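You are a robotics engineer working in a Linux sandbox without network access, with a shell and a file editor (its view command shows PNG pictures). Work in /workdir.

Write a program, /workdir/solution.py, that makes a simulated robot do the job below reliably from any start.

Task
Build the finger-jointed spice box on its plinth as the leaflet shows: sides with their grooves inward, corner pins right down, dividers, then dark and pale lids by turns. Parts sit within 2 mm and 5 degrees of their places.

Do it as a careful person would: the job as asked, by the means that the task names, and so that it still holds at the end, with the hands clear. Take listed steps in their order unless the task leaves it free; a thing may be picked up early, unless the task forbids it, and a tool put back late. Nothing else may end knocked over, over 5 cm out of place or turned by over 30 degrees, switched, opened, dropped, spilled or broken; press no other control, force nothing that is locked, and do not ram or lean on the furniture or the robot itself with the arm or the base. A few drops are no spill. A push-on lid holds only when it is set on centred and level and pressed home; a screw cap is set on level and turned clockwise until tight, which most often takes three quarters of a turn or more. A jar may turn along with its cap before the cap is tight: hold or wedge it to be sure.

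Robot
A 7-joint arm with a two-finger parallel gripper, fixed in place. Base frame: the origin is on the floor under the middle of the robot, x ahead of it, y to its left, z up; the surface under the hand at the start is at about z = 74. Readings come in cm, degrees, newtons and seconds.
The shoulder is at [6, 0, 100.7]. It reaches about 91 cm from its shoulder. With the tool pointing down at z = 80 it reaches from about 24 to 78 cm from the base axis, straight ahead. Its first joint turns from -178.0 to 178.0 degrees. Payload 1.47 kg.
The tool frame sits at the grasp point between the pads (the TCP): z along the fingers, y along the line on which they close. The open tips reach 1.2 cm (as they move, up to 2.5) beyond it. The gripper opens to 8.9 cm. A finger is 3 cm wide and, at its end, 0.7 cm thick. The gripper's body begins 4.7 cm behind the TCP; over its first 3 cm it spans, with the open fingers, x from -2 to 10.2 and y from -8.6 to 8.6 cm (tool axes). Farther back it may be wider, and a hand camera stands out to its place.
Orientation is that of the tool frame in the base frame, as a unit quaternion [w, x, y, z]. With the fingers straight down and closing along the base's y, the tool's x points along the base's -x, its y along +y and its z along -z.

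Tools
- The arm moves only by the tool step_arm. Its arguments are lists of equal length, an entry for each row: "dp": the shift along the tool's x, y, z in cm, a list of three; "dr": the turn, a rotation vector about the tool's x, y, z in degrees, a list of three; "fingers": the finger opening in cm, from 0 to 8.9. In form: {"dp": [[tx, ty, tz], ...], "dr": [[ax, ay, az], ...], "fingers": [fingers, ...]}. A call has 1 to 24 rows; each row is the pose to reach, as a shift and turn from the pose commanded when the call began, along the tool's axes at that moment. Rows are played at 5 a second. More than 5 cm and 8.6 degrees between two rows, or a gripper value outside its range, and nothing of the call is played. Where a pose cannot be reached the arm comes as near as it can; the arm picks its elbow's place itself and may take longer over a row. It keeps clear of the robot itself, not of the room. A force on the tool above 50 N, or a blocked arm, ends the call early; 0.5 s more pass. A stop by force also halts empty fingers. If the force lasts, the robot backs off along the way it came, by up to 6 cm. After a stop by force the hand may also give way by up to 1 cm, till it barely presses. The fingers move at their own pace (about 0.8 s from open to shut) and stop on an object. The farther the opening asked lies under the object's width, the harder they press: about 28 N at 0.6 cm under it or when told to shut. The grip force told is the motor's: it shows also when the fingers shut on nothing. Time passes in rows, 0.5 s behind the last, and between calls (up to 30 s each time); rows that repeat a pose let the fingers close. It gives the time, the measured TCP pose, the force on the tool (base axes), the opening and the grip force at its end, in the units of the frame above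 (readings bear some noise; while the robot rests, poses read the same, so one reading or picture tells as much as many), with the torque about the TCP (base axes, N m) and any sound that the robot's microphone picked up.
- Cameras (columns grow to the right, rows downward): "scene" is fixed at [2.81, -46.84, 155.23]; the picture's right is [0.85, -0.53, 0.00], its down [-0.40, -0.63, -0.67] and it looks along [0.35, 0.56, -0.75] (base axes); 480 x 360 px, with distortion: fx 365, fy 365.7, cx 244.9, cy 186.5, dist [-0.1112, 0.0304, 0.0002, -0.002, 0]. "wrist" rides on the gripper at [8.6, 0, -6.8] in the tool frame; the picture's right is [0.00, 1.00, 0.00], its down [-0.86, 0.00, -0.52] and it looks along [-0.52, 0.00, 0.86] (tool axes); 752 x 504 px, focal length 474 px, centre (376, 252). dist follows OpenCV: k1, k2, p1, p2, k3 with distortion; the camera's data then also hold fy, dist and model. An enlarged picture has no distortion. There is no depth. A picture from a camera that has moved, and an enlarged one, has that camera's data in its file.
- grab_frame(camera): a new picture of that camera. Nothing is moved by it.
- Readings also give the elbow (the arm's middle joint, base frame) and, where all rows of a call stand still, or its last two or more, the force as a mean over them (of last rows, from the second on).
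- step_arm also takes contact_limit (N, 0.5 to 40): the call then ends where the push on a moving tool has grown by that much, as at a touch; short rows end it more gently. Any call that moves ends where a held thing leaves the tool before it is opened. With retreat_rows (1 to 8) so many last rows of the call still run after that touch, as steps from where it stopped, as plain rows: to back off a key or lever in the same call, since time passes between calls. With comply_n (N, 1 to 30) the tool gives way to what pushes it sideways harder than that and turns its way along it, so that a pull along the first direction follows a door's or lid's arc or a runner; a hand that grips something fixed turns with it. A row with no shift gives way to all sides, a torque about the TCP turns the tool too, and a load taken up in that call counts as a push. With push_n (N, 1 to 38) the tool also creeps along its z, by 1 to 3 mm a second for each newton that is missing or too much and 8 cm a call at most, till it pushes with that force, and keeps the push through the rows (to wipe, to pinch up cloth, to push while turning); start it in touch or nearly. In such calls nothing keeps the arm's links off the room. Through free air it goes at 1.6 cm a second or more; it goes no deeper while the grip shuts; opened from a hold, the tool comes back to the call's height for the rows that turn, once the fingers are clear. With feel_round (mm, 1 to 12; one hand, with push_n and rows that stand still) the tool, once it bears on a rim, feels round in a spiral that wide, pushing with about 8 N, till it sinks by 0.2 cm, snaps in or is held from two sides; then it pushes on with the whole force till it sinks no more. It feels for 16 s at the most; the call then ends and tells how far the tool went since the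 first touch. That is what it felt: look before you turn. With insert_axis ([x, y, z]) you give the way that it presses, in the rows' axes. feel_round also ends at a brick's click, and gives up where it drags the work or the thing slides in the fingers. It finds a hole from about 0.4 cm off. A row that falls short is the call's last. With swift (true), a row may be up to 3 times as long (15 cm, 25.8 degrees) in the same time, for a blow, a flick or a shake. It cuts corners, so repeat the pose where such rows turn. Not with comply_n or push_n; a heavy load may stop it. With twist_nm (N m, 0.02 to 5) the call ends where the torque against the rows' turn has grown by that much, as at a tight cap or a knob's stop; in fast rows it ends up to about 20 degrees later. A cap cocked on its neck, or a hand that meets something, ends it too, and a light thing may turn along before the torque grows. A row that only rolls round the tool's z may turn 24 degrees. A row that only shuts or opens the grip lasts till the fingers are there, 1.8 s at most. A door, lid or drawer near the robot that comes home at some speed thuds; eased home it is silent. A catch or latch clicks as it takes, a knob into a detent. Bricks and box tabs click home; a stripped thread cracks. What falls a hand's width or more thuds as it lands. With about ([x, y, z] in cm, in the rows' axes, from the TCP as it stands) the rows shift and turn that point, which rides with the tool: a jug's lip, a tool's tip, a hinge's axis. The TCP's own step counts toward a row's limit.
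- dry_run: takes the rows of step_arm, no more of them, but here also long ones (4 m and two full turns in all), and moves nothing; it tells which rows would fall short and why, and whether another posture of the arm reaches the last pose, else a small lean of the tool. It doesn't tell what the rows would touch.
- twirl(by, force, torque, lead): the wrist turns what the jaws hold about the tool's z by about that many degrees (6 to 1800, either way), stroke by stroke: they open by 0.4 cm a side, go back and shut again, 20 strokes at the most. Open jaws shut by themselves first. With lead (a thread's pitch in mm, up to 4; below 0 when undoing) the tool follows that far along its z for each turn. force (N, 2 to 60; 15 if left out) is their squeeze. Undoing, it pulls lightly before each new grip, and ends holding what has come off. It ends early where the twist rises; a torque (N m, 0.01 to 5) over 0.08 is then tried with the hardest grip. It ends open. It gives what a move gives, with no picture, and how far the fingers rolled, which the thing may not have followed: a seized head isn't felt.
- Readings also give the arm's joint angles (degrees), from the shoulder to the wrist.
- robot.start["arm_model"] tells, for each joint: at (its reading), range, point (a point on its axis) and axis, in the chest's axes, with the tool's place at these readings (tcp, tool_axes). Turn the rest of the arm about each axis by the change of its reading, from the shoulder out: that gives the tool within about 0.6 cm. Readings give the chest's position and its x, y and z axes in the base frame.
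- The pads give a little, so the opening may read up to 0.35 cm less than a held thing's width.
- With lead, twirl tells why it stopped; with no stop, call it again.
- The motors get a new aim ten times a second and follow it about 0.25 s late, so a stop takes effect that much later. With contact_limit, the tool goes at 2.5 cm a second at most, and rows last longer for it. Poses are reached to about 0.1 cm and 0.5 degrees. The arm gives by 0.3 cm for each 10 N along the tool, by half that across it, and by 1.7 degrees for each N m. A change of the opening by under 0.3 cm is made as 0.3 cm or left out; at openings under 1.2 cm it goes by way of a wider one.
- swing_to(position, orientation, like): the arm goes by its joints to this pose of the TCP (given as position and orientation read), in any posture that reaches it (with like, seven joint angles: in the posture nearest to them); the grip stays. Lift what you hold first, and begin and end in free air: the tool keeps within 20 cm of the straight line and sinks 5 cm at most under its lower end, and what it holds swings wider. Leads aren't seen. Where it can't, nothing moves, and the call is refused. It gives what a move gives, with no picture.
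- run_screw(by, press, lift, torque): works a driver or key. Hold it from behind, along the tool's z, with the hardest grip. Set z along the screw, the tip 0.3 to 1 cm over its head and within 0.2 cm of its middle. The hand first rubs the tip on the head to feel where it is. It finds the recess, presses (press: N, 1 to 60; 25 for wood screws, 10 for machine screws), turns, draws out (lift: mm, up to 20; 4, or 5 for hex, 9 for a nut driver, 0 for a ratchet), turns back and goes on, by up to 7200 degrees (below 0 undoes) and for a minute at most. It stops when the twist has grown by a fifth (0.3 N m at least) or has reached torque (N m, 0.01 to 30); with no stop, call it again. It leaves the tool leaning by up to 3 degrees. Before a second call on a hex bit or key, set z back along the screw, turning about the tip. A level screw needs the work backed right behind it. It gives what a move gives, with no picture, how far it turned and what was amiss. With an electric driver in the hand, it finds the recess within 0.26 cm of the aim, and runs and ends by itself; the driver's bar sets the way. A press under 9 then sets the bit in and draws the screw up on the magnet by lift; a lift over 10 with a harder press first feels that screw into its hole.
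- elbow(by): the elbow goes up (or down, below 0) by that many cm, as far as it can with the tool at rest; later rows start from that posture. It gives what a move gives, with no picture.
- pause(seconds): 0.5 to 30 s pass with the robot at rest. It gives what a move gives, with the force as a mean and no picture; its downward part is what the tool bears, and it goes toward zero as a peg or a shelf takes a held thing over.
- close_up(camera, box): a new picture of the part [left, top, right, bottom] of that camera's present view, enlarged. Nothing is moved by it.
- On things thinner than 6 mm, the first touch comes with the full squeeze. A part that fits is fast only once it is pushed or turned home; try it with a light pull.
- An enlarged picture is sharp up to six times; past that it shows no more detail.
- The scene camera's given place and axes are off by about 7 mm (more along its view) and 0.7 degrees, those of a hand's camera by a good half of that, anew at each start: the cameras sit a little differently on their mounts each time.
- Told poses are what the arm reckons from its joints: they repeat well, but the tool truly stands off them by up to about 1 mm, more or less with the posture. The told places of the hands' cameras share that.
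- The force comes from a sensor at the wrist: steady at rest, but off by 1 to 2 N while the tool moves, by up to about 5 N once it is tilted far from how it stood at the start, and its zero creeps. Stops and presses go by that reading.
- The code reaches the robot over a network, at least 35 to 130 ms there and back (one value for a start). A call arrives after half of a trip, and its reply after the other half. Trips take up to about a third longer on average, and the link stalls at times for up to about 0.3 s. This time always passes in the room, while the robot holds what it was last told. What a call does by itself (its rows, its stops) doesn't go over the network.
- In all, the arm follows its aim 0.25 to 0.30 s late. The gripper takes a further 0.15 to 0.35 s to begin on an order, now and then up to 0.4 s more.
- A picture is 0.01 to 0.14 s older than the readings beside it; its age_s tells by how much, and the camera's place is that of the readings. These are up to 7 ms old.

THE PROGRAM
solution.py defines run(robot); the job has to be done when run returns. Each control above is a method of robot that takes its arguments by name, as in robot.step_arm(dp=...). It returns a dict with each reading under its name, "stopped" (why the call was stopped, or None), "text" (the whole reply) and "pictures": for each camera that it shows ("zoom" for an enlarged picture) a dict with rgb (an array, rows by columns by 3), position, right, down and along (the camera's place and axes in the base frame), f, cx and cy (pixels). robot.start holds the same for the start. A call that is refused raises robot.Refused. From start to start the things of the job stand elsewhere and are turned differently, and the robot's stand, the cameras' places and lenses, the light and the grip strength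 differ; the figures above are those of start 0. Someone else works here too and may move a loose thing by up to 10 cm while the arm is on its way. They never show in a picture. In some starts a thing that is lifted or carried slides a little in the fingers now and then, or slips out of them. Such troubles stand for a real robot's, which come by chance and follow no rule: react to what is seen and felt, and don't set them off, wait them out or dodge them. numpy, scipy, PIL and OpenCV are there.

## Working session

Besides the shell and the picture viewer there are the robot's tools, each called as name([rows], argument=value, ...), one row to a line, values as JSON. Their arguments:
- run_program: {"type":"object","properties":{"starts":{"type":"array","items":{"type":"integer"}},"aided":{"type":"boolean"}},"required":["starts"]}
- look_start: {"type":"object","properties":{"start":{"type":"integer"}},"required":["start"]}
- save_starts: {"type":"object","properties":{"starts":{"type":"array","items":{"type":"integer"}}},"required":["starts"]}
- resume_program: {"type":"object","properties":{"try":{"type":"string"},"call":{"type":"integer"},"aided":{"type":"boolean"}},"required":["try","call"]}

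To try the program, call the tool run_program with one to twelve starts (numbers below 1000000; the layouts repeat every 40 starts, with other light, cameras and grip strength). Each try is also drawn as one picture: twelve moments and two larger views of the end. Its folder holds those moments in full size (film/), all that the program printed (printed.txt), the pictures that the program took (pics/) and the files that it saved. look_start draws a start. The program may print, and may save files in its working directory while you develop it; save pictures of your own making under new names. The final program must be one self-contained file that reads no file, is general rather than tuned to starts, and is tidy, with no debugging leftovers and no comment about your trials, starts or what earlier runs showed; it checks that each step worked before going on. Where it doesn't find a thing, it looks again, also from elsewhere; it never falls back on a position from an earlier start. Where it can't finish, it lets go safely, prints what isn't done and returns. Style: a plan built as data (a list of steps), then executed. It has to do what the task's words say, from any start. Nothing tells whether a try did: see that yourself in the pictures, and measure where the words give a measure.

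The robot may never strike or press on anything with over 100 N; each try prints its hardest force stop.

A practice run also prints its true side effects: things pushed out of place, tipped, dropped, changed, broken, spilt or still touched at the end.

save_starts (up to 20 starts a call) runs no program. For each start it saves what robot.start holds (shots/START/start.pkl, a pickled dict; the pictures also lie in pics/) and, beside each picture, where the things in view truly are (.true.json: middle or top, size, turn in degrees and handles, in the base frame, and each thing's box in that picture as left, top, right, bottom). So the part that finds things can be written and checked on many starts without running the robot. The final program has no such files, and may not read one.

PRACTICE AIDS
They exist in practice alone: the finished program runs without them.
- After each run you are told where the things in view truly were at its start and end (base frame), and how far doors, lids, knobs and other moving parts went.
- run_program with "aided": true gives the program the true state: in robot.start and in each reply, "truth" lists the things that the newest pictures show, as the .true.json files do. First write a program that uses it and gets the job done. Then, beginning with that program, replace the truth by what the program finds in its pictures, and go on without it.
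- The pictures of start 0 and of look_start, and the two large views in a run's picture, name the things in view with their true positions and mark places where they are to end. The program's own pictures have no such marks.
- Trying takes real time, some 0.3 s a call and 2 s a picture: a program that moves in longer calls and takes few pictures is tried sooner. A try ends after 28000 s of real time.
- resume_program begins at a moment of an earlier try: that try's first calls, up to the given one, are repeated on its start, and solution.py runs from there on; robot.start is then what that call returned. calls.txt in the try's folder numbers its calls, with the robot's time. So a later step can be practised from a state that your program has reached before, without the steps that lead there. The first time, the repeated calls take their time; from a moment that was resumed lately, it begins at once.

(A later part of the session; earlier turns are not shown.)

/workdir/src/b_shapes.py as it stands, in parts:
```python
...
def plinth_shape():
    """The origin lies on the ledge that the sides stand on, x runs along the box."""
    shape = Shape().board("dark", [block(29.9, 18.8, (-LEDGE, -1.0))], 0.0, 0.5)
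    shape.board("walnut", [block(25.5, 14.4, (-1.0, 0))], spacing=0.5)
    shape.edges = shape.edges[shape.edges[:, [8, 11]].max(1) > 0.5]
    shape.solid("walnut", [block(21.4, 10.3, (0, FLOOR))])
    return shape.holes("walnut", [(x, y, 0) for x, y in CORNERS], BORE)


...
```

```bash
cd /workdir && cat src/c_fit.py src/d_find.py
```

```text
# ---------------------------------------------------------------- fitting models to pictures

def camera_of(picture):
    axes = np.column_stack([picture[k] for k in ("right", "down", "along")])
    return Pose(picture["position"], Rotation.from_matrix(axes).as_matrix())


class View:
    """A picture of the hand camera, with the tool's pose and opening at that moment."""

    def __init__(self, picture, tool, width, mount):
        self.rgb = picture["rgb"]
        self.smooth = cv2.GaussianBlur(self.rgb.astype(np.float32), (0, 0), 0.7)
        self.f, self.centre = picture["f"], np.array([picture["cx"], picture["cy"]]) - 0.5
        self.told, self.tool, self.mount = camera_of(picture), tool, mount
        self.hand = Body("hand", tool, hand_shape(width))
        self.materials = None

    @property
    def camera(self):
        return self.told @ self.mount.pose

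    def project(self, points):
        local = self.camera.inv(points)
        return self.centre + self.f * local[..., :2] / np.maximum(local[..., 2:], 0.1)

    def shows(self, pixels, margin=0):
        size = np.array(self.rgb.shape[1::-1])
        return ((pixels >= margin) & (pixels < size - 1 - margin)).all(-1)

    def colours(self, pixels):
        grid = pixels.reshape(-1, pixels.shape[-2], 2).astype(np.float32)
        found = cv2.remap(self.smooth, grid, None, cv2.INTER_LINEAR, borderMode=cv2.BORDER_REPLICATE)
        return found.reshape(pixels.shape[:-1] + (3,))


def cast(origin, targets, bodies):
    """For rays from origin through targets: the distance to the first body hit, and its material."""
    rays = unit(targets - origin)
    nearest, material = np.full(len(rays), np.inf), np.zeros(len(rays), int)
    for body in bodies:
        local = rays @ body.pose.R
        local[np.abs(local) < 1e-9] = 1e-9
        t = (body.shape.boxes - body.pose.inv(origin))[None] / local[:, None, None]
        enter, leave = t.min(2).max(2), t.max(2).min(2)
        enter[(enter > leave) | (enter < 0)] = np.inf
        first = enter.min(1)
        closer = first < nearest
        nearest[closer], material[closer] = first[closer], body.shape.box_material[enter.argmin(1)[closer]]
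    return nearest, material


@dataclass
class Outline:
    """The edge points of a body that one view shows, and where the picture has them."""
    body: Body
    view: View
    local: np.ndarray       # in the body's frame
    normal: np.ndarray      # in the picture, away from the body
    contrast: np.ndarray    # the change of colour to expect along the normal
    weight: np.ndarray
    lengthwise: np.ndarray  # whether the edge runs along the body
    seen: np.ndarray = None
    found: np.ndarray = None

    def pixels(self):
        return self.view.project(self.body.pose(self.local))

    def search(self, reach):
        """Looks for each edge within reach pixels along its normal."""
        steps = np.arange(-reach - 1.5, reach + 1.6, 0.5)
        start, along = self.pixels(), self.normal[:, ::-1] * (1, -1)
        lines = start[:, None] + steps[:, None] * self.normal[:, None]
        colours = sum(self.view.colours(lines + k * along[:, None]) for k in (-1, 0, 1)) / 3
        profile = np.einsum("nsc,nc->ns", colours, self.contrast)
        slope, steps = (profile[:, 3:] - profile[:, :-3]) / 1.5, steps[:-3] + 0.75
        mid = slope[:, 1:-1]
        peaks = np.where((mid >= slope[:, :-2]) & (mid > slope[:, 2:]), mid, 0)
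        best = (peaks * np.exp(-0.5 * (steps[1:-1] / reach) ** 2)).argmax(1)
        rows = np.arange(len(best))
        before, top, after = (slope[rows, best + k] for k in range(3))
        shift = steps[best + 1] + 0.25 * (before - after) / np.minimum(before - 2 * top + after, -1e-6)
        self.found = peaks[rows, best] > 3.0
        self.seen = start + np.where(self.found, shift, 0)[:, None] * self.normal

    def misses(self):
        return ((self.seen - self.pixels()) * self.normal).sum(1)


def outline(body, view, scene):
    """Works out which edges of a body show in a view, and against what."""
    e, eye = body.shape.edges, view.camera.p
    place, along, a, b = e[:, 0:3], e[:, 3:6], e[:, 6:9], e[:, 9:12]
    radius, kind, material = e[:, 12:13], e[:, 13], e[:, 14].astype(int)
    ray = unit(place - body.pose.inv(eye))
    face_a, face_b = -(ray * a).sum(1), -(ray * b).sum(1)
    crease = (face_a > 0) & (face_b > 0) & (kind != FLANK)
    up = body.pose.R[2]
    top_a, top_b = (a @ up > 0.7) & (face_a > 0.2), (b @ up > 0.7) & (face_b > 0.2)
    keep = np.where(crease | (kind == HOLE), top_a | top_b, (face_a > 0) | (face_b > 0)) | (kind == FLANK)
    out = unit(np.cross(along, ray))
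    away = np.where(crease[:, None], np.where(top_a[:, None], b, a), a + b)
    out[(kind != FLANK) & ((out * away).sum(1) < 0)] *= -1
    inset = np.where(((out * a).sum(1) < (out * b).sum(1))[:, None], a, b)
    inset = np.where(crease[:, None], (a + b) / 2, inset)
    local = np.where((kind == FLANK)[:, None], place + radius * out, place - radius * inset)
    keep &= np.linalg.norm(np.cross(along, ray), axis=1) > 0.25
    keep &= view.shows(view.project(body.pose(local)), 4)
    local, out, along, kind, material, crease = (v[keep] for v in (local, out, along, kind, material, crease))

    points, out = body.pose(local), out @ body.pose.R.T
    depth = np.linalg.norm(points - eye, axis=1)
    others = [other for other in scene if other is not body] + [view.hand]
    gap = out * (0.04 + 2.5 * depth[:, None] / view.f)
    behind, backdrop = cast(eye, points + gap, others + [body])
    hidden = cast(eye, points + 0.3 * gap, [body])[0] < depth - 0.6
    for probe in (points + gap, points - gap):
        hidden |= cast(eye, probe, others)[0] < depth - 0.25
    alike = crease | (kind == HOLE) | (backdrop == material)
    on_top = (top_a | top_b)[keep] & (kind != FLANK)
    contrast, shadow = PALETTE[backdrop, 0] - PALETTE[material, 1 - on_top], unit(PALETTE[backdrop, 0])
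    darkening = (unit(contrast) * shadow).sum(1)
    by_hue = (backdrop == 0) & (darkening > 0) & (darkening < 0.92)     # else a shadow would pass for the edge
    contrast = unit(contrast) - shadow * (darkening * by_hue)[:, None]
    contrast[alike] = -1
    weight = np.where(kind == HOLE, 1.0, np.where(alike, on_top * np.where(crease, 0.3, 0.8), 1.0))
    pixels = view.project(points)
    tangent = unit(view.project(points + 0.01 * along @ body.pose.R.T) - pixels)
    normal = tangent[:, ::-1] * (1, -1)
    normal[((view.project(points + 0.01 * out) - pixels) * normal).sum(1) < 0] *= -1
    lengthwise = np.abs(along[:, body.shape.longest_axis]) > 0.99
    use = ~hidden & (weight > 0) & ~(crease & (material == MATERIALS.index("dark")))
    return Outline(body, view, local[use], normal[use], unit(contrast[use]), weight[use], lengthwise[use])


def jacobian(line, frame):
    """How far the outline's points move along their normals as frame shifts and turns about itself."""
    camera, points = line.view.camera, line.body.pose(line.local)
    c = camera.inv(points)
    slope = np.column_stack([line.normal, -(line.normal * c[:, :2]).sum(1) / c[:, 2]]) * line.view.f / c[:, 2:]
    slope = slope @ camera.R.T @ frame.R
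    return np.hstack([slope, np.radians(np.cross(frame.inv(points), slope))])


def fit(free, views, scene=(), reaches=(8, 5, 3, 2)):
    """Moves the free bodies till their edges lie on those in the views.

    free maps a body (or the camera's mount) to how far it may be off along and about its own axes.
    Returns, for each body, the share of its edges that the pictures confirm.
    """
    bodies = list(free)
    shown = list(dict.fromkeys(b for body in bodies for b in [body] + body.riders if len(b.shape.boxes)))
    scene = [b for body in dict.fromkeys(shown + list(scene)) for b in body.with_stand]
    priors = [body.pose for body in bodies]
    stiffness = np.concatenate([1 / np.maximum(free[body], 1e-4) ** 2 for body in bodies])
    for reach in reaches:
        lines = [outline(body, view, scene) for body in shown for view in views]
        lines = [line for line in lines if len(line.local)]
        for line in lines:
            line.search(reach)
        for scale in (reach / 2, reach / 3, reach / 4):
            strayed = np.concatenate([np.concatenate(b.pose.offset_from(p)) for b, p in zip(bodies, priors)])
            matrix, pull = np.diag(stiffness), -stiffness * strayed
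            for line in lines:
                miss, rows = line.misses(), np.zeros((len(line.local), len(stiffness)))
                for k, body in enumerate(bodies):
                    if line.body is body or line.body in body.riders:
                        rows[:, 6 * k:6 * k + 6] = jacobian(line, body.pose)
                    elif body.kind == "mount":
                        rows[:, 6 * k:6 * k + 6] = -jacobian(line, line.view.camera)
                weight = line.weight * line.found / (1 + (miss / scale) ** 2) ** 2
                matrix += rows.T @ (rows * weight[:, None])
                pull += rows.T @ (weight * miss)
            for body, step in zip(bodies, np.linalg.solve(matrix, pull).reshape(-1, 6)):
                body.put(body.pose @ Pose(step[:3], turn(step[3:])))
    return {body: confirmed([line for line in lines if line.body is body]) for body in shown}


def confirmed(lines):
    """The share of a body's edges that were found in place; edges along it and across it count alike."""
    if not lines:
        return 0.0
    weight = np.concatenate([line.weight for line in lines])
    lengthwise = np.concatenate([line.lengthwise for line in lines])
    good = weight * np.concatenate([line.found & (np.abs(line.misses()) < 1.5) for line in lines])
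    groups = [(good[group].sum(), weight[group].sum()) for group in (lengthwise, ~lengthwise)]
    return sum(g / max(w, 5.0) for g, w in groups) / max(sum(min(w / 5.0, 1.0) for _, w in groups), 1.0)


def refit(part, frame, freedom, starts, views, scene, reaches=(14, 8, 5, 3, 2)):
    """Fits a part that moves with frame, from several shifts of it. Returns the best support and pose."""
    results = []
    for shift in starts:
        copy = Body(part.kind, part.pose, stand=part.stand)
        carrier = Body("frame", frame, Shape(), riders=[copy])
        carrier.put(frame.shifted(shift))
        results.append((fit({carrier: freedom}, views, [b for b in scene if b is not part], reaches)[copy], copy.pose))
    return max(results, key=lambda result: result[0])


# ---------------------------------------------------------------- finding things from scratch

CELL, MAP_CELLS = 0.25, 340
PROOF = {"pin": 0.35}           # the share of its edges that a thing must show, where it is not the usual one


def materials_in(view):
    """Labels each pixel with the material nearest in colour, taking the mat as the white balance."""
    colour = view.smooth + 8.0
    red, green, blue = np.moveaxis(colour, -1, 0)
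    teal = (green > 1.25 * red) & (blue < 1.15 * green) & (green > 50)
    if teal.mean() < 0.03:
        return np.full(teal.shape, -1)
    expected = np.minimum((PALETTE + 8.0) * np.median(colour[teal], 0) / (PALETTE[0, 0] + 8.0), 260.0)
    weights = np.array([[1, -1, 0], [0, -1, 1], [0, 0.22, 0]], np.float32).T
    features, samples = np.log(colour) @ weights, np.log(expected.reshape(-1, 3)) @ weights
    return (np.square(samples).sum(1) - 2 * features @ samples.T).argmin(-1) // PALETTE.shape[1]


def spot(view, z, patches, turns, count):
    """The best places on the level z for a pattern of (material, length, width, weight, y) patches."""
    if view.materials is None:
        view.materials = materials_in(view)
    camera = view.camera
    middle = camera.p + camera.R[:, 2] * (z - camera.p[2]) / min(camera.R[2, 2], -0.5)
    ticks = (np.arange(MAP_CELLS) - MAP_CELLS // 2) * CELL
    grid = middle * (1, 1, 0) + np.stack(np.broadcast_arrays(ticks, ticks[:, None], z), -1)
    pixels = np.clip(view.project(grid), -9, 9999).astype(np.float32)
    maps = {material: cv2.remap((view.materials == MATERIALS.index(material)).astype(np.float32),
                                pixels, None, cv2.INTER_LINEAR) for material, *_ in patches}
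    half = math.ceil(max(math.hypot(p[1], p[2] + 2 * abs(p[4])) for p in patches) / 2 / CELL) + 1
    span = np.arange(-half, half + 1) * CELL
    scores = np.zeros((len(turns), MAP_CELLS, MAP_CELLS), np.float32)
    for score, yaw in zip(scores, np.radians(turns)):
        u = span * math.cos(yaw) + span[:, None] * math.sin(yaw)
        v = span[:, None] * math.cos(yaw) - span * math.sin(yaw)
        for name, seen in maps.items():
            kernel = np.zeros(u.shape, np.float32)
            for material, length, width, weight, y in patches:
                if material == name:
                    inside = np.clip(0.5 + np.minimum(length / 2 - np.abs(u), width / 2 - np.abs(v - y)) / CELL, 0, 1)
                    kernel += weight * inside / inside.sum()
            score += cv2.filter2D(seen, -1, kernel, borderType=cv2.BORDER_CONSTANT)
    best = scores.max(0)
    rows, columns = np.nonzero((best == ndimage.maximum_filter(best, 9)) & (best > 0.35))
    order = np.argsort(-best[rows, columns])[:count]
    return [Pose.flat(*grid[r, c], turns[scores[:, r, c].argmax()]) for r, c in zip(rows[order], columns[order])]


def face(material, length, width, rim=1.5):
    """The pattern of a rectangle of one material that ends where it should."""
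    share = length * width / ((length + 2 * rim) * (width + 2 * rim))
    return [(material, length, width, 1 / (1 - share), 0), (material, length + 2 * rim, width + 2 * rim, -1 / (1 - share), 0)]


@dataclass
class Look:
    """One way in which a thing shows from above."""
    patches: list
    top: float              # the height of the pattern over the bench
    below: Pose             # the thing's frame, from the middle of the pattern
    turn_step: float
    stand: str = None       # what it stands in


def upright(material, length, width, height, foot, turn_step, stand=None):
    return Look(face(material, length, width), foot + height, Pose((0, 0, -height)), turn_step, stand)


LOOKS = {
    "plinth": [upright("walnut", 25.5, 14.4, 0.0, LEDGE, 3)],
    "long side": [upright("pine", LENGTH, WALL, HEIGHT, 0.4, 2, "rack")],
    "short side": [upright("pine", 12.4, WALL, HEIGHT, 0.4, 3, "rack")],
    "long divider": [upright("beech", 22.1, PLY, 4.7, 0.4, 1.5, "rack")],
    "cross divider": [upright("beech", 11.0, PLY, 5.5, 0.4, 3, "rack")],
    "pin": [upright("brass", 1.0, 1.0, PIN_LENGTH, 0.6, 180, "pin block")],
    "dark lid": [upright("walnut", 10.8, 5.4, LID_TOP, 0.0, 4)],
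    "pale lid": [upright("pine", 10.8, 5.4, LID_TOP, 0.0, 4)],
}
LEAFLET_FOOT = [("pine", 42.0, 1.2, 3.0, -1.0), ("pine", 50.0, 1.2, -3.0, -1.0), ("mat", 42.0, 2.0, 0.5, 1.5)]


def sightings(kind, view, bench, known, count):
    """Up to count things of this kind that the view shows whole, apart from the known ones."""
    found, eye = [], view.camera.p
    for look in LOOKS[kind]:
        for pose in spot(view, bench + look.top, look.patches, np.arange(0, 180, look.turn_step), 16):
            if len(found) == count:
                break
            probes = pose([(x, y, 0) for x in (-0.7, 0, 0.7) for y in (-0.8, -0.4, 0, 0.4, 0.8)])
            if cast(eye, probes, list(known) + found)[0].min() < np.linalg.norm(pose.p - eye) + 0.8:
                continue
            tries = {}
            for aside in (0.0, -0.6, 0.6):
                body = Body(kind, pose @ Pose((0, aside, 0)) @ look.below, stand=look.stand)
                tries.update(fit({body: (1, 1, 0.1, 0, 0, 3)}, [view], known, (9, 5, 3, 2)))
            body = max(tries, key=tries.get)
            corners = body.pose(body.shape.corners)
            whole = view.shows(view.project(corners)).all() and np.isinf(cast(eye, corners, [view.hand])[0]).all()
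            if whole and tries[body] > PROOF.get(kind, 0.78):
                found.append(body)
    return found


def face_grooves(side, view):
    """Turns the model of a side about if its grooves, which show as dark notches, are on the other face."""
    grooves = CROSSINGS if side.kind == "long side" else (0.0,)
    pixels = view.project(side.pose([[(x, y, HEIGHT) for x in grooves] for y in (0.5, -0.5)]))
    front, back = view.colours(pixels).sum(2)[:, view.shows(pixels).all(0)]
    if front.sum() > back.sum():
        side.pose = side.pose @ Pose.flat(0, 0, 0, 180)
```

```bash
cd /workdir && cat src/e_arm.py
```

```text
# ---------------------------------------------------------------- the arm

SHOULDER = np.array([6.0, 0.0, 100.7])
WRIST_BACK, WRIST_ASIDE, ARM_SPAN = 24.7, 7.6, 64.9
DOWN = np.diag([-1.0, 1.0, -1.0])
WIDE_OPEN = 8.9
GIVE = np.array([0.015, 0.015, 0.03])       # cm for each newton along the tool's axes
PLUMB = -31.0                               # the lean at which the hand camera looks straight down


class Trouble(Exception):
    """Something did not go as it should; the step is taken up again."""


def pointing(yaw, lean=0.0):
    """The tool's axes when the camera looks along yaw; a lean below zero lifts the camera."""
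    return turn((0, 0, yaw)) @ turn((0, -lean, 0)) @ DOWN


def bearing(pose):
    """The hand's yaw from the arm's direction. The last joint has its stop near 0 and 360."""
    return (heading(pose.R[:, 1]) - 90 - heading(pose.p - SHOULDER)) % 360


def spare_reach(pose):
    axis = pose.R[:, 2]
    wrist = pose.p - WRIST_BACK * axis - SHOULDER
    return ARM_SPAN - math.hypot(wrist @ axis, np.linalg.norm(np.cross(wrist, axis)) - WRIST_ASIDE)


def path(start, end, stride):
    """Poses along a straight line; the hand turns the way that keeps the last joint off its stop."""
    def state(pose):
        level = turn((0, 0, 90 - heading(pose.R[:, 1]))) @ pose.R @ DOWN
        return np.concatenate([pose.p, [bearing(pose)], rotvec(level)])

    first, last = state(start), state(end)
    for count in itertools.count(max(1, math.ceil(np.linalg.norm(end.p - start.p) / stride))):
        poses = [Pose(s[:3], turn((0, 0, s[3] + heading(s[:3] - SHOULDER))) @ turn(s[4:]) @ DOWN)
                 for s in np.linspace(first, last, count + 1)]
        if all(np.trace(a.R.T @ b.R) > 1 + 2 * math.cos(math.radians(8)) for a, b in zip(poses, poses[1:])):
            return poses[1:]


class Arm:
    """Moves the tool in the base frame, and keeps track of the pose that is commanded."""

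    def __init__(self, robot):
        self.robot, self.state = robot, robot.start
        self.aim, self.opening = self.tool, WIDE_OPEN
        self.mount, self.seats = Body("mount", Pose(), Shape()), []

    @property
    def tool(self):
        w, x, y, z = self.state["orientation"]
        return Pose(self.state["position"], Rotation.from_quat((x, y, z, w)).as_matrix())

    @property
    def width(self):
        return self.state["width"]

    @property
    def force(self):
        return np.array(self.state["contact_force"])

    def play(self, poses, **options):
        """Runs through the poses. Returns whether a touch ended it early."""
        for first in range(0, len(poses), 24):
            rows, before = poses[first:first + 24], self.force
            shifts, turns = zip(*(pose.offset_from(self.aim) for pose in rows))
            self.state = self.robot.step_arm(dp=np.array(shifts).tolist(), dr=np.array(turns).tolist(),
                                             fingers=[self.opening] * len(rows), **options)
            if self.state["stopped"]: log("  STOP", self.state["stopped"][:40], self.force, self.width)  #D
            if "as much as was asked" in (self.state["stopped"] or ""):
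                way, tool = unit(rows[-1].p - self.aim.p), self.tool
                pushed = tool.p - tool.R @ (GIVE * (tool.R.T @ (self.force - before)))
                self.aim = self.aim.shifted(way * ((pushed - self.aim.p) @ way))
                return True
            if self.state["stopped"] or "out of reach" in self.state["text"]:
                self.aim = self.tool
                raise Trouble(self.state["stopped"] or "a pose was out of reach")
            self.aim = rows[-1]
        return False

    def move(self, *stops, stride=4.5):
        poses = [self.aim]
        for stop in stops:
            poses += path(poses[-1], stop, stride)
        self.play(poses[1:] + poses[-1:] * 2)

    def feel(self, goal, stride, limit=5.0):
        """Goes straight toward goal. Returns whether it touched something on the way."""
        return self.play(path(self.aim, goal, stride), contact_limit=limit)

    def grip(self, opening):
        self.opening = opening
        self.play([self.aim])

    def swing(self, pose):
        """Goes to pose in the posture with the elbow up, which also renews the commanded pose."""
        x, y, z, w = Rotation.from_matrix(pose.R).as_quat()
        like = [heading(pose.p - SHOULDER), 0, 0, 110, 0, 70, 180 - bearing(pose)]
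        try:
            self.state = self.robot.swing_to(position=pose.p.tolist(), orientation=[w, x, y, z], like=like)
        except self.robot.Refused as refusal:
            raise Trouble(str(refusal)) from None
        log("  swing", self.state["joint angles"], self.state["stopped"], (self.tool.p - pose.p))  #D
        self.aim = self.tool if self.state["stopped"] else pose

    def look(self):
        """A view from the hand camera, whose told place is steadier than the tool's own reading."""
        picture = self.robot.grab_frame(camera="wrist")["pictures"]["wrist"]
        self.seats.append(self.tool.inv @ camera_of(picture))
        return View(picture, camera_of(picture) @ self.seat.inv, self.width, self.mount)

    @property
    def seat(self):
        """The camera's told place on the tool."""
        return Pose(np.mean([s.p for s in self.seats], 0), Rotation.from_matrix([s.R for s in self.seats]).mean().as_matrix())


def surface(box, spacing=1.5):
    axes = [np.linspace(a, b, 2 + int((b - a) / spacing)) for a, b in box.T]
    points = np.array(list(itertools.product(*axes)))
    return points[np.isclose(points[:, None], box).any((1, 2))]


HAND = np.vstack([surface(block(*ranges), 2.5) for ranges in (
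    (4.0, 13.0, (-7.7, -2.5)), (7.6, 11.0, (-15.0, -5.5)), ((-6.5, -3.8), 5.0, (-13.0, -7.5)),
    ((6.8, 10.6), 4.0, (-9.0, -4.7)), (11.0, 11.0, (-30.0, -15.0)))])


def clearance(points, bodies):
    """The least distance from the points to the bodies."""
    least = np.inf
    for body in bodies:
        local, corners = body.pose.inv(points), body.shape.corners
        local = local[((local > corners[0] - 3) & (local < corners[-1] + 3)).all(1), None]
        outside = np.maximum(body.shape.boxes[:, 0] - local, local - body.shape.boxes[:, 1])
        least = (np.linalg.norm(np.maximum(outside, 0), axis=2) + np.minimum(outside.max(2), 0)).min(initial=least)
    return least


def awkwardness(pose, raised, fingers, obstacles):
    """How bad a tool pose is, and the one over it, for reach, for the last joint and for room."""
    reach = min(spare_reach(pose), spare_reach(raised))
    joint = 180 - abs(bearing(pose) - 180)
    cost = 10 * max(3 - reach, 0) + max(60 - joint, 0) ** 2 / 150 + 100 * (reach < 0.5 or joint < 10)
    if cost > 100:
        return cost
    room = min(clearance(np.vstack([pose(HAND), raised(HAND)]), obstacles), 2.3 + 4 * clearance(pose(fingers), obstacles))
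    return cost + 6 * max(2.5 - room, 0) ** 2
```

```bash
cd /workdir && cat src/f_job.py
```

```text
# ---------------------------------------------------------------- the plan

@dataclass
class Handling:
    """How a kind of part is held and put in."""
    thickness: float        # between the pads
    tips: float             # the height of the fingertips over its foot
    shifts: tuple           # the places along it for the fingers, toward the camera
    turns: tuple            # the ways that the hand may stand to it
    spins: tuple            # the turns that leave it looking the same
    entry: float            # how far over its seat it may first touch
    guide: str = None       # the kind of part that it is lined up with
    flat: bool = True       # whether the pads bear on flat faces


HANDLING = {
    "long side": Handling(WALL, 3.5, (0.0, -3.0), (0, 180), (0,), FLOOR),
    "short side": Handling(WALL, 3.5, (0.0,), (0, 180), (0,), HEIGHT, "long side"),
    "pin": Handling(1.1, PIN_LENGTH - PIN_HEAD + 0.3, (0.0,), (0,), tuple(range(0, 360, 30)), PIN_LENGTH - PIN_HEAD, "long side", False),
    "long divider": Handling(PLY, 2.4, (0.0, -2.75), (0,), (0, 180), HEIGHT - FLOOR, "short side"),
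    "cross divider": Handling(PLY, 3.2, (2.7,), (0,), (0, 180), HEIGHT - FLOOR, "long side"),
    "dark lid": Handling(1.6, LID_TOP + 0.3, (0.0,), tuple(range(0, 180, 15)), (0, 180), LID_TOP, "long side", False),
    "pale lid": Handling(1.6, LID_TOP + 0.3, (0.0,), tuple(range(0, 180, 15)), (0, 180), LID_TOP, "long side", False),
}
LEANS = (0, -10, -20, -30)
EASE = 0.05                 # the long sides stand this much apart, till the pins draw them in


@dataclass
class Step:
    name: str
    kind: str
    seat: Pose              # in the plinth's frame: x to the robot's left, y toward the robot
    method: str             # the method of Builder that puts the part there


PLAN = [
    Step("far long side", "long side", Pose.flat(0, -CORNER[1], 0, 0), "stand_up"),
    Step("near long side", "long side", Pose.flat(0, CORNER[1], 0, 180), "stand_up"),
    Step("left short side", "short side", Pose.flat(CORNER[0], 0, 0, 90), "slide_in"),
    Step("right short side", "short side", Pose.flat(-CORNER[0], 0, 0, -90), "slide_in"),
    *(Step(f"corner pin {n}", "pin", Pose.flat(x, y, HEIGHT + PIN_HEAD - PIN_LENGTH), "lower_in")
      for n, (x, y) in enumerate(CORNERS, 1)),
    Step("long divider", "long divider", Pose.flat(0, 0, FLOOR), "lower_in"),
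    *(Step(f"cross divider {n}", "cross divider", Pose.flat(x, 0, FLOOR, 90), "lower_in")
      for n, x in enumerate((0.0, BAY, -BAY), 1)),
    *(Step(f"{kind} on bay {n}", kind, Pose.flat((2.5 - n) * BAY, 0, HEIGHT - LID_PLUG, 90), "lower_in")
      for n, kind in enumerate(("dark lid", "pale lid") * 2, 1)),
]


# ---------------------------------------------------------------- doing it

CARRY = 12.5                # the height of a carried part's foot over the bench
OVERVIEW = 48.0             # the height of the camera over the bench for a search


class Builder:
    def __init__(self, robot):
        self.arm = Arm(robot)
        self.bench = 74.0
        self.plinth = self.home = self.leaflet = None
        self.loose = []             # the parts that have been seen and are not yet in the box
        self.seats = {}             # for each part in the box, where it belongs
        self.part = self.hold = None    # the part in hand, and its pose in the tool's frame

    @property
    def scene(self):
        return [b for b in (self.plinth, self.leaflet) if b] + (self.plinth.riders if self.plinth else []) + self.loose

    # ------------------------------------------------------------ looking

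    def viewpoint(self, at, distance, yaw, lean=PLUMB):
        """The tool pose from which the camera looks at a point."""
        seat = self.arm.seat
        axes = pointing(yaw, lean)
        return Pose(at - axes @ (seat.p + distance * seat.R[:, 2]), axes)

    def overview(self, at, yaw):
        self.rise(self.bench + OVERVIEW - 11)
        pose = self.viewpoint((at[0], at[1], self.bench), OVERVIEW, yaw)
        while spare_reach(pose) < 3:
            pose = pose.shifted(unit((SHOULDER - pose.p) * (1, 1, 0)))
        self.arm.swing(pose)
        self.arm.move(pose)
        return self.arm.look()

    def find_plinth(self):
        self.arm.look()
        for azimuth in (35, 0, 70, -35, 105, -70):
            view = self.overview(SHOULDER + turn((0, 0, azimuth)) @ (46, 0, 0), azimuth + 180)
            for plinth in sightings("plinth", view, self.bench, [], 1):
                if plinth.pose.inv(SHOULDER)[1] < 0:
                    plinth.pose = plinth.pose @ Pose.flat(0, 0, 0, 180)
                self.plinth = plinth
                return view
        raise Trouble("the plinth is nowhere to be seen")

    def find_leaflet(self):
        plinth = self.plinth.pose
        for aside in (0, 12, -12):
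            view = self.overview(plinth((aside, -12, 0)), plinth.yaw + 90)
            for pose in spot(view, self.bench, LEAFLET_FOOT, plinth.yaw + np.arange(-24, 25, 2), 1):
                self.leaflet = Body("leaflet", pose)
                return view
        raise Trouble("the leaflet is nowhere to be seen")

    def calibrate(self, views):
        """Measures the plinth from all round, and with it how the camera truly sits on the hand."""
        plinth = self.plinth.pose
        for yaw, lean, distance in ((90, PLUMB, 26), (0, 0, 26), (180, 0, 26), (180, PLUMB, 26), (90, -5, 24)):
            pose = self.viewpoint(plinth.p, distance, plinth.yaw + yaw, lean)
            self.arm.move(pose)
            views.append(self.arm.look())
        free = {self.plinth: (1, 1, 1, 0, 0, 2), self.arm.mount: (0.3, 0.3, 0.4, 0.4, 0.4, 0.4)}
        support = fit(free, views, (), (18, 12, 8, 5, 3, 2, 2))
        log("calibrated", ps(self.plinth.pose), ps(self.arm.mount.pose), support.values())  #D
        if support[self.plinth] < 0.7:
            raise Trouble("the plinth could not be measured")
        self.home, self.bench = self.plinth.pose, self.plinth.pose.p[2] - LEDGE

    def wanted(self):
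        """How many parts of each kind are yet to be found."""
        have = Counter(body.kind for body in self.loose + self.plinth.riders)
        return Counter(step.kind for step in PLAN) - have

    def search(self, kind):
        """Looks over the bench, place by place, till all parts of this kind are found."""
        places = [(34, 0), (-28, 4), (-28, -12), (34, 8), (-20, 12), (-38, -18), (0, 4), (24, -10), (-42, 4), (44, -4)]
        if kind not in ("long side", "short side", "long divider"):
            places.sort(key=lambda place: place[0] > 0)
        for x, y in places:
            if not self.wanted()[kind]:
                break
            view = self.overview(self.home((x, y, 0)), self.home.yaw + 90)
            for each, count in self.wanted().items():
                for part in sightings(each, view, self.bench, self.scene, count):
                    if part.kind.endswith("side"):
                        face_grooves(part, view)
                    self.loose.append(part)
                    log("found", part.kind, part.pose.p, round(part.pose.yaw, 1))  #D
        if not any(part.kind == kind for part in self.loose):
            raise Trouble(f"no {kind} is to be seen")

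    def locate_box(self, views, others):
        """Fits the box, whose told place wavers a little with the arm's posture, and other bodies."""
        self.plinth.put(self.home)
        return fit({self.plinth: (0.08, 0.08, 0.05, 0, 0, 0.1), **others}, views, self.scene)

    # ------------------------------------------------------------ moving about

    def rise(self, z):
        """Lifts the tool to this height, and draws it in where the arm would not reach."""
        pose = self.arm.aim
        if pose.p[2] < z - 0.5:
            pose = pose.shifted((z - pose.p[2]) * UP)
            while spare_reach(pose) < 2:
                pose = pose.shifted(unit((SHOULDER - pose.p) * (1, 1, 0)))
            self.arm.move(pose)

    def travel(self, goal):
        """Goes over to goal, passing in front of the leaflet."""
        def in_front(pose):
            return [pose.shifted(-self.home.R[:, 1] * y) for y in [self.home.inv(pose.p)[1]] if y < -2]

        self.arm.move(*in_front(self.arm.aim), *in_front(goal), goal)

    def raised(self, tool, part):
        """The tool pose that carries a part, now at the pose part, at the carrying height."""
        return tool.shifted((self.bench + CARRY - part.p[2]) * UP)

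    def choose(self, step):
        """The best part for a step, the grasp on it, and the way round that it takes its seat."""
        handling, options = HANDLING[step.kind], []
        fingers = np.vstack([surface(box) for box in hand_shape(handling.thickness + 1.6).boxes[:4]])

        def easiest(pose, grasp, obstacles):
            spins = [Pose.flat(0, 0, 0, spin) for spin in handling.spins]
            costs = [awkwardness(pose @ spin @ grasp, self.raised(pose @ spin @ grasp, pose), fingers, obstacles)
                     + abs(bearing(pose @ spin @ grasp) - 180) / 200 for spin in spins]
            return min(costs), spins[int(np.argmin(costs))]

        for lean in LEANS:
            for shift, yaw in itertools.product(handling.shifts, handling.turns):
                axes = pointing(yaw, lean)
                tips = turn((0, 0, yaw)) @ (-shift, 0, handling.tips - 1.5 * math.sin(math.radians(lean)))
                grasp = Pose(tips - finger_tip(handling.thickness) * axes[:, 2], axes)
                put_cost, put_spin = easiest(self.home @ step.seat, grasp, self.scene)
                for part in (p for p in self.loose if p.kind == step.kind):
                    cost, spin = easiest(part.pose, grasp, [b for b in self.scene if b is not part])
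                    options.append((cost + put_cost - lean / 5 + abs(shift) / 2, part, spin @ grasp, put_spin @ spin.inv))
        cost, *choice = min(options, key=lambda option: option[0])
        log("choice", round(cost, 1), choice[0].pose.p, ps(choice[1]), "bearings", round(bearing(choice[0].pose @ choice[1])), round(bearing(self.home @ step.seat @ choice[2] @ choice[1])))  #D
        return choice

    # ------------------------------------------------------------ picking up

    def sight(self, part):
        """Measures a loose part anew, and forgets it if it is no longer where it was."""
        view, before = self.arm.look(), part.pose
        support = fit({part: (0.3, 0.3, 0.03, 0.3, 0.3, 1)}, [view], self.scene, (14, 8, 5, 3, 2))[part]
        log("  sight", round(support, 2), *part.pose.offset_from(before))  #D
        keep(view, "sight", [part], self.scene)  #D
        if support < PROOF.get(part.kind, 0.65):
            self.loose.remove(part)
            raise Trouble(f"the {part.kind} has been moved")

    def pick(self, part, grasp):
        arm, handling = self.arm, HANDLING[part.kind]
        over = self.raised(part.pose @ grasp, part.pose)
        self.travel(over)
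        arm.swing(over)
        arm.opening = handling.thickness + 3.0
        arm.move(over)
        self.sight(part)
        arm.opening = handling.thickness + 1.6
        arm.move((part.pose @ grasp).shifted(4.0 * UP))
        self.sight(part)
        if arm.feel(part.pose @ grasp, 0.5):
            raise Trouble(f"the fingers met something beside the {part.kind}")
        arm.grip(0.0)
        log("  gripped", arm.width, arm.state["grip_force"], arm.force)  #D
        if abs(arm.width - handling.thickness) > 0.3:
            raise Trouble(f"the fingers missed the {part.kind}")
        self.loose.remove(part)
        view = arm.look()
        self.part, self.hold = part, view.tool.inv @ part.pose
        keep(view, "gripped", [part], self.scene)  #D
        self.hold.p[1] = -(self.hold.R @ (0, 0, handling.tips + 1))[1]
        part.stand = None
        arm.move(self.raised(arm.aim, part.pose), stride=3.0)

    # ------------------------------------------------------------ putting in

    def measure_hold(self):
        """Measures the part in the fingers and the box in one picture."""
        view, part = self.arm.look(), self.part
        part.pose, swivel = view.tool @ self.hold, 0.1 if HANDLING[part.kind].flat else 3.0
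        firm, loose = (0.04, 0.05, 0.04, 0.05, 0.2, swivel), (0.3, 0.05, 0.4, 0.05, 3, swivel)
        guesses = [refit(part, view.tool, freedom, np.outer(sags, -UP), [view], self.scene, reaches)
                   for freedom, sags, reaches in ((firm, [0.0], (6, 3, 2)), (firm, np.arange(0.2, 1.7, 0.1), (4, 2)),
                                                  (loose, (0.0, 0.4, 0.8, 1.2), (14, 8, 5, 3, 2)))]
        part.pose = guesses[np.argmax([proof - 0.1 * n for n, (proof, _) in enumerate(guesses)])][1]
        log("  guesses", *[x for g in guesses for x in (round(g[0], 2), np.hstack((view.tool.inv @ g[1] @ self.hold.inv).offset_from(Pose()))[[0, 2, 4]])])  #D
        fingers = Body("frame", view.tool, Shape(), riders=[part])
        support = self.locate_box([view], {fingers: firm})
        log("  hold", round(support[part], 2), *part.pose.offset_from(view.tool @ self.hold), "box", *self.plinth.pose.offset_from(self.home))  #D
        keep(view, "hold", [part, self.plinth] + self.plinth.riders, self.scene)  #D
        self.hold = view.tool.inv @ part.pose

    def tool_for(self, seat, lift=0.0):
        return (self.plinth.pose @ seat @ self.hold.inv).shifted(lift * UP)

    def approach(self, seat, entry):
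        """Brings the part to just over where it may first touch, measuring on the way."""
        self.travel(self.raised(self.tool_for(seat), self.plinth.pose @ seat))
        self.measure_hold()
        self.arm.move(self.tool_for(seat, entry + 1.2))
        self.measure_hold()

    def height_over(self, seat):
        return self.arm.tool.p[2] - self.tool_for(seat).p[2]

    def lined_up(self, kind, seat):
        """The seat, shifted and turned as far as the parts that guide its two ends stand off theirs."""
        guides = [part for part in self.plinth.riders if part.kind == HANDLING[kind].guide]
        if not guides:
            return seat
        half, offsets = SHAPES[kind].corners[-1, 0], []
        for end in seat([(half, 0, 0), (-half, 0, 0)]) * (1, 1, 0) + HEIGHT * UP:
            guide = min(guides, key=lambda part: np.linalg.norm(self.seats[part].p - end))
            offsets.append(seat.R.T @ ((self.plinth.pose.inv @ guide.pose @ self.seats[guide].inv)(end) - end))
        x, y, _ = np.mean(offsets, 0)
        log("  lined up", *offsets)  #D
        return seat @ Pose.flat(x, y, 0, math.degrees((offsets[0][1] - offsets[1][1]) / (2 * half)))

    def stand_up(self, step, seat):
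        self.lower_in(step, seat @ Pose((0, -EASE, 0)))

    def lower_in(self, step, seat):
        arm, entry = self.arm, HANDLING[step.kind].entry
        seat = self.lined_up(step.kind, seat)
        self.approach(seat, entry)
        lift = entry
        for x, y, yaw in NUDGES:
            aim = seat @ Pose.flat(x, y, 0, yaw)
            arm.move(self.tool_for(aim, lift + 0.5))
            if not arm.feel(self.tool_for(aim, max(lift - 0.6, 0.4)), 0.12):
                arm.feel(self.tool_for(aim, 0.4), 0.25) or arm.feel(self.tool_for(aim, -0.5), 0.12)
            lift = self.height_over(seat)
            log("  lowered", (x, y, yaw), round(lift, 2), arm.force, arm.state["wrist_torque"], "aim-tool", arm.aim.p - arm.tool.p)  #D
            if lift < 0.2:
                return
        raise Trouble(f"the {step.kind} does not go in")

    def slide_in(self, step, seat):
        arm = self.arm
        seat = seat @ Pose((seat.inv(self.lined_up(step.kind, seat).p)[0], 0, 0))
        outside = seat @ Pose((0, -WALL - 0.25, 0))
        self.approach(outside, HEIGHT)
        arm.feel(self.tool_for(outside, 0.6), 0.5)
        self.measure_hold()
        arm.move(self.tool_for(outside, 0.4))
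        touched = arm.feel(self.tool_for(outside, -0.5), 0.08, 3.0)
        lift = self.height_over(outside)
        log("  ledge", touched, round(lift, 2), arm.force, "aim-tool", arm.aim.p - arm.tool.p)  #D
        if not touched or lift > 0.25:
            raise Trouble("the short side does not stand on the ledge")
        arm.move(self.tool_for(outside, lift - 0.03))
        log("  rest", arm.force, self.height_over(outside))  #D
        touched = arm.feel(self.tool_for(seat, lift - 0.03), 0.12, 8.0)
        log("  slid", touched, arm.force, arm.tool.p - self.tool_for(seat).p)  #D

    def let_go(self, seat):
        arm, part = self.arm, self.part
        arm.grip(HANDLING[part.kind].thickness + 1.4)
        part.pose = self.plinth.pose @ seat
        self.plinth.riders.append(part)
        self.seats[part] = seat
        self.part = None
        arm.move(self.raised(arm.aim, part.pose))

    def inspect(self):
        """Measures where the parts of the box truly are."""
        views = [self.arm.look()]
        self.arm.opening = WIDE_OPEN
        self.arm.move(self.viewpoint(self.home((0, 1.5, HEIGHT)), 25, self.home.yaw + 90))
        views.append(self.arm.look())
        newest = self.plinth.riders[-1]
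        newest.pose = refit(newest, newest.pose, (0.5, 0.5, 0.3, 1, 1, 2), [np.zeros(3)], views, self.scene)[1]
        support = self.locate_box(views, {part: (0.15, 0.15, 0.1, 0.3, 0.3, 0.5) for part in self.plinth.riders})
        for v in views: keep(v, "inspect", [self.plinth] + self.plinth.riders, self.scene)  #D
        return support

    def recover(self):
        """Gets clear after a trouble; a part that has left the fingers has to be found again."""
        arm = self.arm
        if self.part and arm.width < HANDLING[self.part.kind].thickness - 0.3:
            log("DROPPED", self.part.kind, arm.tool.p, "in box frame", self.home.inv(arm.tool.p))  #D
            self.part = None
        if not self.part:
            arm.grip(max(arm.opening, arm.width + 1.0))
        self.rise(self.bench + CARRY + 10)

    def attempt(self, step):
        if not self.part:
            if self.wanted()[step.kind]:
                self.search(step.kind)
            part, grasp, self.spin = self.choose(step)
            self.pick(part, grasp)
        seat = step.seat @ self.spin
        getattr(self, step.method)(step, seat)
        self.let_go(seat)
        support = self.inspect()
        for p, s in list(self.seats.items())[-4 if len(self.seats) < 9 else -1:]: log("    ", p.kind, round(support[p], 2), *(lambda q: (q.p - s.p, rotvec(q.R @ s.R.T)))(self.plinth.pose.inv @ p.pose))  #D

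    def do(self, step):
        log("==", step.name, self.arm.state["t"])  #D
        for _ in range(3):
            try:
                return self.attempt(step)
            except Trouble as trouble:
                print(f"{step.name}: {trouble}")
                log("TROUBLE", trouble)  #D
                self.recover()
        raise Trouble(step.name)


NUDGES = [(0, 0, 0), (0, 0, 0), (0, 0.1, 0), (0, -0.1, 0), (0.1, 0, 0), (-0.1, 0, 0)]


def run(robot):
    builder = Builder(robot)
    try:
        builder.calibrate([builder.find_plinth(), builder.find_leaflet()])
        log("leaflet", ps(builder.home.inv @ builder.leaflet.pose))  #D
        for step in PLAN:
            builder.do(step)
    except Trouble as trouble:
        print("not done:", trouble)
```

```bash
cd /workdir && cat build.py devtail.py dev.py lg.sh show.py t1.py t4.py t7.py; ls runs; ls runs/012_start1 | head -30; ls pics | head
```

```text
import glob,sys,re
src=''.join(open(f).read() for f in sorted(glob.glob('/workdir/src/[a-z]_*.py')))
if 'final' in sys.argv:
    src=''.join(l for l in src.splitlines(True) if not l.rstrip().endswith('#D'))
else:
    src+=open('/workdir/devtail.py').read()
open('/workdir/solution.py','w').write(src)
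compile(src,'s','exec'); print(len(src.splitlines()),'lines')


import pickle, time
np.set_printoptions(precision=2, suppress=True, linewidth=200)
_LOG = open("log.txt", "w"); _N = [0]
def log(*a):
    print(*[round(float(x), 3) if isinstance(x, (float, np.floating)) else x for x in a], file=_LOG, flush=True)
def ps(p): return f"{p.p} {rotvec(p.R)}"
def keep(view, name, bodies, scene):
    _N[0] += 1
    every = list(dict.fromkeys(list(bodies) + list(scene)))
    pickle.dump(dict(rgb=cv2.imencode(".png", view.rgb)[1], f=view.f, centre=view.centre, told=(view.told.p, view.told.R), tool=(view.tool.p, view.tool.R),
                     mount=(view.mount.pose.p, view.mount.pose.R), hand=view.hand.shape.boxes, n=len(bodies),
                     bodies=[(b.kind, b.pose.p, b.pose.R, b.stand) for b in every]), open(f"v{_N[0]:03d}_{name}.pk", "wb"))
    log(f"      [v{_N[0]:03d}]")
import pickle,glob,os,json,sys
exec(''.join(open(f).read() for f in sorted(glob.glob('/workdir/src/[a-d]_*.py'))))
from PIL import Image, ImageDraw
np.set_printoptions(precision=3,suppress=True,linewidth=170)
def tool_of(st):
    q=st['orientation']; return Pose(st['position'],Rotation.from_quat(list(q[1:])+[q[0]]).as_matrix())
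def view_of(f,mount):
    r=pickle.load(open(f,'rb')); st=r.get('state',r); p=r['pictures'].get('wrist') or r['pictures']['zoom']
    v=View(p,tool_of(st),st['width'],mount); v.truth=r.get('truth'); v.name=os.path.basename(f); return v
def draw(view,bodies,scene=(),sc=1.0,reach=2):
    im=Image.fromarray(view.rgb).resize((int(752*sc),int(504*sc)),Image.LANCZOS); d=ImageDraw.Draw(im)
    for b in bodies:
        l=outline(b,view,list(dict.fromkeys(list(bodies)+list(scene))))
        if not len(l.local): continue
        l.search(reach)
        for p,m,f,w in zip((l.pixels()+.5)*sc,l.misses(),l.found,l.weight):
            c=('lime' if w>.5 else 'cyan') if f and abs(m)<1.5 else 'red'
            d.rectangle([p[0]-.6,p[1]-.6,p[0]+.6,p[1]+.6],fill=c)
    d.text((3,3),getattr(view,'name',''),fill='yellow')
    return im
def sheet(ims,out='/workdir/pics/a.png',cols=2):
    w=max(i.width for i in ims);h=max(i.height for i in ims)
    M=Image.new('RGB',(w*cols,h*((len(ims)+cols-1)//cols)))
    for k,i in enumerate(ims): M.paste(i,((k%cols)*w,(k//cols)*h))
    M.save(out)
def ps(p): return f"{p.p} {rotvec(p.R)}"
KIND={'long finger-jointed side':'long side','short finger-jointed side':'short side','long divider':'long divider','cross divider':'cross divider','brass corner pin':'pin','walnut bay lid':'dark lid','pine bay lid':'pale lid'}
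def bodies_of(truth):
    return [Body(KIND[t['name']],Pose.flat(t['centre'][0],t['centre'][1],t['foot_top_z'][0],t['yaw'])) for t in truth if t['name'] in KIND]
def slabs(B):
    return [Body('rack',b.pose,Shape().solid('dark',[block(30,8,(-.4,1.4)) if b.kind!='pin' else block(4,4,(-.6,3))])) for b in B if 'lid' not in b.kind]
def fitted(s):
    p,R,L=pickle.load(open(f'runs/008_start{s}/fit.pk','rb'))
    return Body('mount',Pose(p,R),Shape()),[Body(k,Pose(a,b)) for k,a,b in L]
def kept(f):
    r=pickle.load(open(f,'rb')); told=Pose(*r['told'])
    pic=dict(rgb=cv2.imdecode(r['rgb'],1),f=r['f'],cx=r['centre'][0]+.5,cy=r['centre'][1]+.5,position=told.p,right=told.R[:,0],down=told.R[:,1],along=told.R[:,2])
    v=View(pic,Pose(*r['tool']),1,Body('mount',Pose(*r['mount']),Shape())); v.hand.shape.boxes=r['hand']; v.name=os.path.basename(f)
    B=[Body(k,Pose(p,R),stand=s) for k,p,R,s in r['bodies']]
    return v,B[:r['n']],[x for b in B for x in b.with_stand]
#!/bin/bash
d=$(ls -d runs/$1* | tail -1); cut -c1-230 $d/log.txt | grep -v '^found\|^  swing\|STOP stopped in row [0-9]*: the force on' | sed ':a;N;$!ba;s/\n      \[v/ [v/g' | sed 's/  */ /g; s/\[ /[/g; s/ \]/]/g'
from dev import *
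run=sorted(glob.glob(f'runs/{sys.argv[1]}*'))[-1]; sc=float(sys.argv[2]); ims=[]
for n in sys.argv[3:]:
    v,B,S=kept(glob.glob(f'{run}/v{int(n):03d}_*.pk')[0]); ims.append(draw(v,B,S,sc))
sheet(ims,cols=2 if len(ims)<=4 else 3)
from dev import *
import time
mount=Body('mount',Pose(),Shape())
V=[view_of(f'runs/006_start1/pl{i}.pkl',mount) for i in range(9)]
for v in V: print(ps(v.tool.inv@v.told))
pl=Body('plinth',Pose.flat(46.8,20.3,76.3,90))
t=time.time()
print(fit({pl:(1,1,1,.1,.1,2),mount:(.3,.3,.3,.4,.4,.4)},V,reaches=(16,10,6,4,3,2,2)).values(),time.time()-t)
print(ps(pl.pose),ps(mount.pose))
for v in V:
    b=Body('plinth',pl.pose); s=fit({b:(1,1,1,0,0,2)},[v],reaches=(3,2,2)); l=outline(b,v,[]); l.search(2)
    print(v.name,*b.pose.offset_from(pl.pose),round(s[b],2),np.median(np.abs(l.misses())).round(2))
# per feature residuals
acc={}
for v in V:
    b=Body('plinth',pl.pose); fit({b:(1,1,0.01,0,0,2)},[v],reaches=(3,2,2)); l=outline(b,v,[]); l.search(3)
    d=np.linalg.norm(b.pose(l.local)-v.camera.p,axis=1); m=l.misses()*d/v.f
    for p,mm,f,w in zip(l.local,m,l.found,l.weight):
        if not f: continue
        if abs(p[0])<12 and abs(p[1])<6.5:
            q=np.abs(p[:2])-CORNER; k='hole '+('x' if abs(q[0])>abs(q[1]) else 'y')+('out' if q[np.abs(q).argmax()]>0 else 'in')
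        else: k=('end' if abs(p[0])>12.6 else 'long')+(' top' if p[2]>-.3 else ' bottom')+str(w)
        acc.setdefault(k,[]).append(mm)
for k,a in sorted(acc.items()): print(k,len(a),np.median(a).round(3),np.std(a).round(3))
sheet([draw(V[i],[pl]) for i in (0,1,5,6)])
from dev import *
import time
ims=[]
for s in map(int,sys.argv[1:]):
    mount,B=fitted(s)
    for n,kinds in (('mid',['plinth','long side']),('rack',['long side','short side','long divider']),('right',['cross divider','pin','dark lid','pale lid'])):
        v=view_of(f'runs/008_start{s}/{n}.pkl',mount)
        for k in kinds:
            t=time.time(); F=sightings(k,v,74,[],{'pin':4,'cross divider':3}.get(k,2))
            out=[]
            for sup,b in F:
                d=min([np.linalg.norm(b.pose.p-o.pose.p) for o in B if o.kind==k] or [b.pose.p[2]])
                out.append(f'{sup:.2f}/{d:.2f}')
            print(s,n,k,round(time.time()-t,1),*out)
        ims.append(Image.fromarray(np.vstack([PALETTE[:,0],[[255,0,255]]])[v.materials].astype(np.uint8)).resize((564,378)))
sheet(ims,cols=3)
from dev import *
ims=[]
for n in (34,35,41,42,48,49,57,58):
    v,B,S=kept(glob.glob(f'runs/012_start1/v{n:03d}_*.pk')[0]); part=B[0]; part.pose=p0=v.tool@Pose((0,0,9.75),np.diag([1,-1,-1]))
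    firm, loose = (0.04, 0.05, 0.04, 0.05, 0.4, .1), (0.3, 0.05, 0.4, 0.05, 3, .1)
    G=[refit(part, v.tool, freedom, np.outer(sags, -UP), [v], S, reaches) for freedom, sags, reaches in ((firm, [0.0], (6, 3, 2)), (firm, np.arange(0.3, 1.7, 0.1), (4, 2)),(loose, (0.0, 0.4, 0.8, 1.2), (14, 8, 5, 3, 2)))]
    print(n,*[x for g in G for x in (round(g[0],2),np.hstack(g[1].offset_from(p0))[[0,1,2,4]])])
    part.pose=G[0][1]; ims.append(draw(v,[part],S,4).crop((355*4,195*4,425*4,415*4)))
sheet(ims,cols=8)
002_start1
004_start3
005_start0
006_start1
007_start1
008_start11
008_start15
008_start16
008_start2
008_start23
008_start30
009_start0
010_start0
011_start0
012_start1
calls.txt
film
film.png
log.txt
pics
printed.txt
solution.py
v001_sight.pk
v002_sight.pk
v003_gripped.pk
v004_hold.pk
v005_hold.pk
v006_inspect.pk
v007_inspect.pk
v008_sight.pk
v009_sight.pk
v010_gripped.pk
v011_hold.pk
v012_hold.pk
v013_inspect.pk
v014_inspect.pk
v015_sight.pk
v016_sight.pk
v017_gripped.pk
v018_hold.pk
v019_hold.pk
v020_hold.pk
v021_inspect.pk
v022_inspect.pk
v023_sight.pk
a.png
b.png
m0.png
m1.png
m2.png
m3.png
w0.png
w1.png
```

View /workdir/start0/pics/000_scene.png

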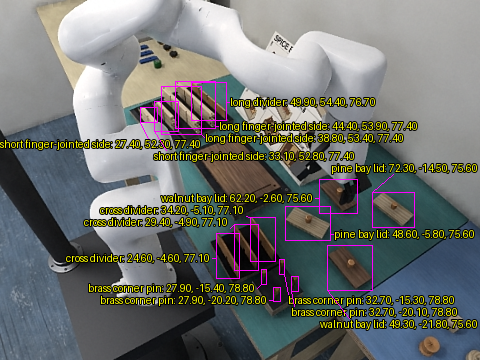

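```bash
cd /workdir && sed -i 's/block(29.9, 18.8, (-LEDGE, -1.0))/block(30.15, 18.9, (-LEDGE, -1.0))/' src/b_shapes.py && python3 t1.py 2>&1 | tail -24
```

```text
[ 8.65   0.035 -6.678] [-24.363 -24.404  87.658]
[ 8.608 -0.061 -6.657] [-24.424 -24.519  87.621]
[ 8.646 -0.022 -6.667] [-24.46  -24.476  87.673]
[ 8.62  -0.015 -6.673] [-24.346 -24.341  87.691]
dict_values([np.float64(0.8821824117959263)]) 0.5998361110687256
[46.805 20.281 76.237] [-0.026 -0.058 89.835] [-0.239  0.354  0.512] [-0.034 -0.368 -0.127]
pl0.pkl [-0.01   0.006  0.005] [-0.     0.    -0.001] 1.0 0.16
pl1.pkl [-0.033 -0.032  0.033] [-0.     0.    -0.025] 0.74 0.18
pl2.pkl [ 0.021 -0.006 -0.001] [ 0.    -0.    -0.025] 0.9 0.15
pl3.pkl [0.019 0.014 0.012] [ 0.     0.    -0.012] 0.88 0.37
pl4.pkl [-0.    -0.003 -0.022] [ 0.    -0.    -0.022] 0.81 0.15
pl5.pkl [-0.008  0.016  0.011] [-0.    -0.    -0.049] 0.78 0.26
pl6.pkl [ 0.005 -0.009  0.015] [0.    0.    0.001] 0.91 0.15
pl7.pkl [-0.016  0.004  0.039] [ 0.    -0.     0.033] 0.87 0.41
pl8.pkl [0.006 0.007 0.007] [ 0.    -0.    -0.028] 0.91 0.12
end bottom1.0 555 0.007 0.049
end top1.0 446 0.003 0.01
hole xin 228 -0.002 0.015
hole xout 232 -0.002 0.024
hole yin 170 0.002 0.016
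hole yout 165 -0.004 0.021
long bottom1.0 612 0.093 0.046
long top0.3 102 0.003 0.009
long top1.0 740 -0.001 0.013
```

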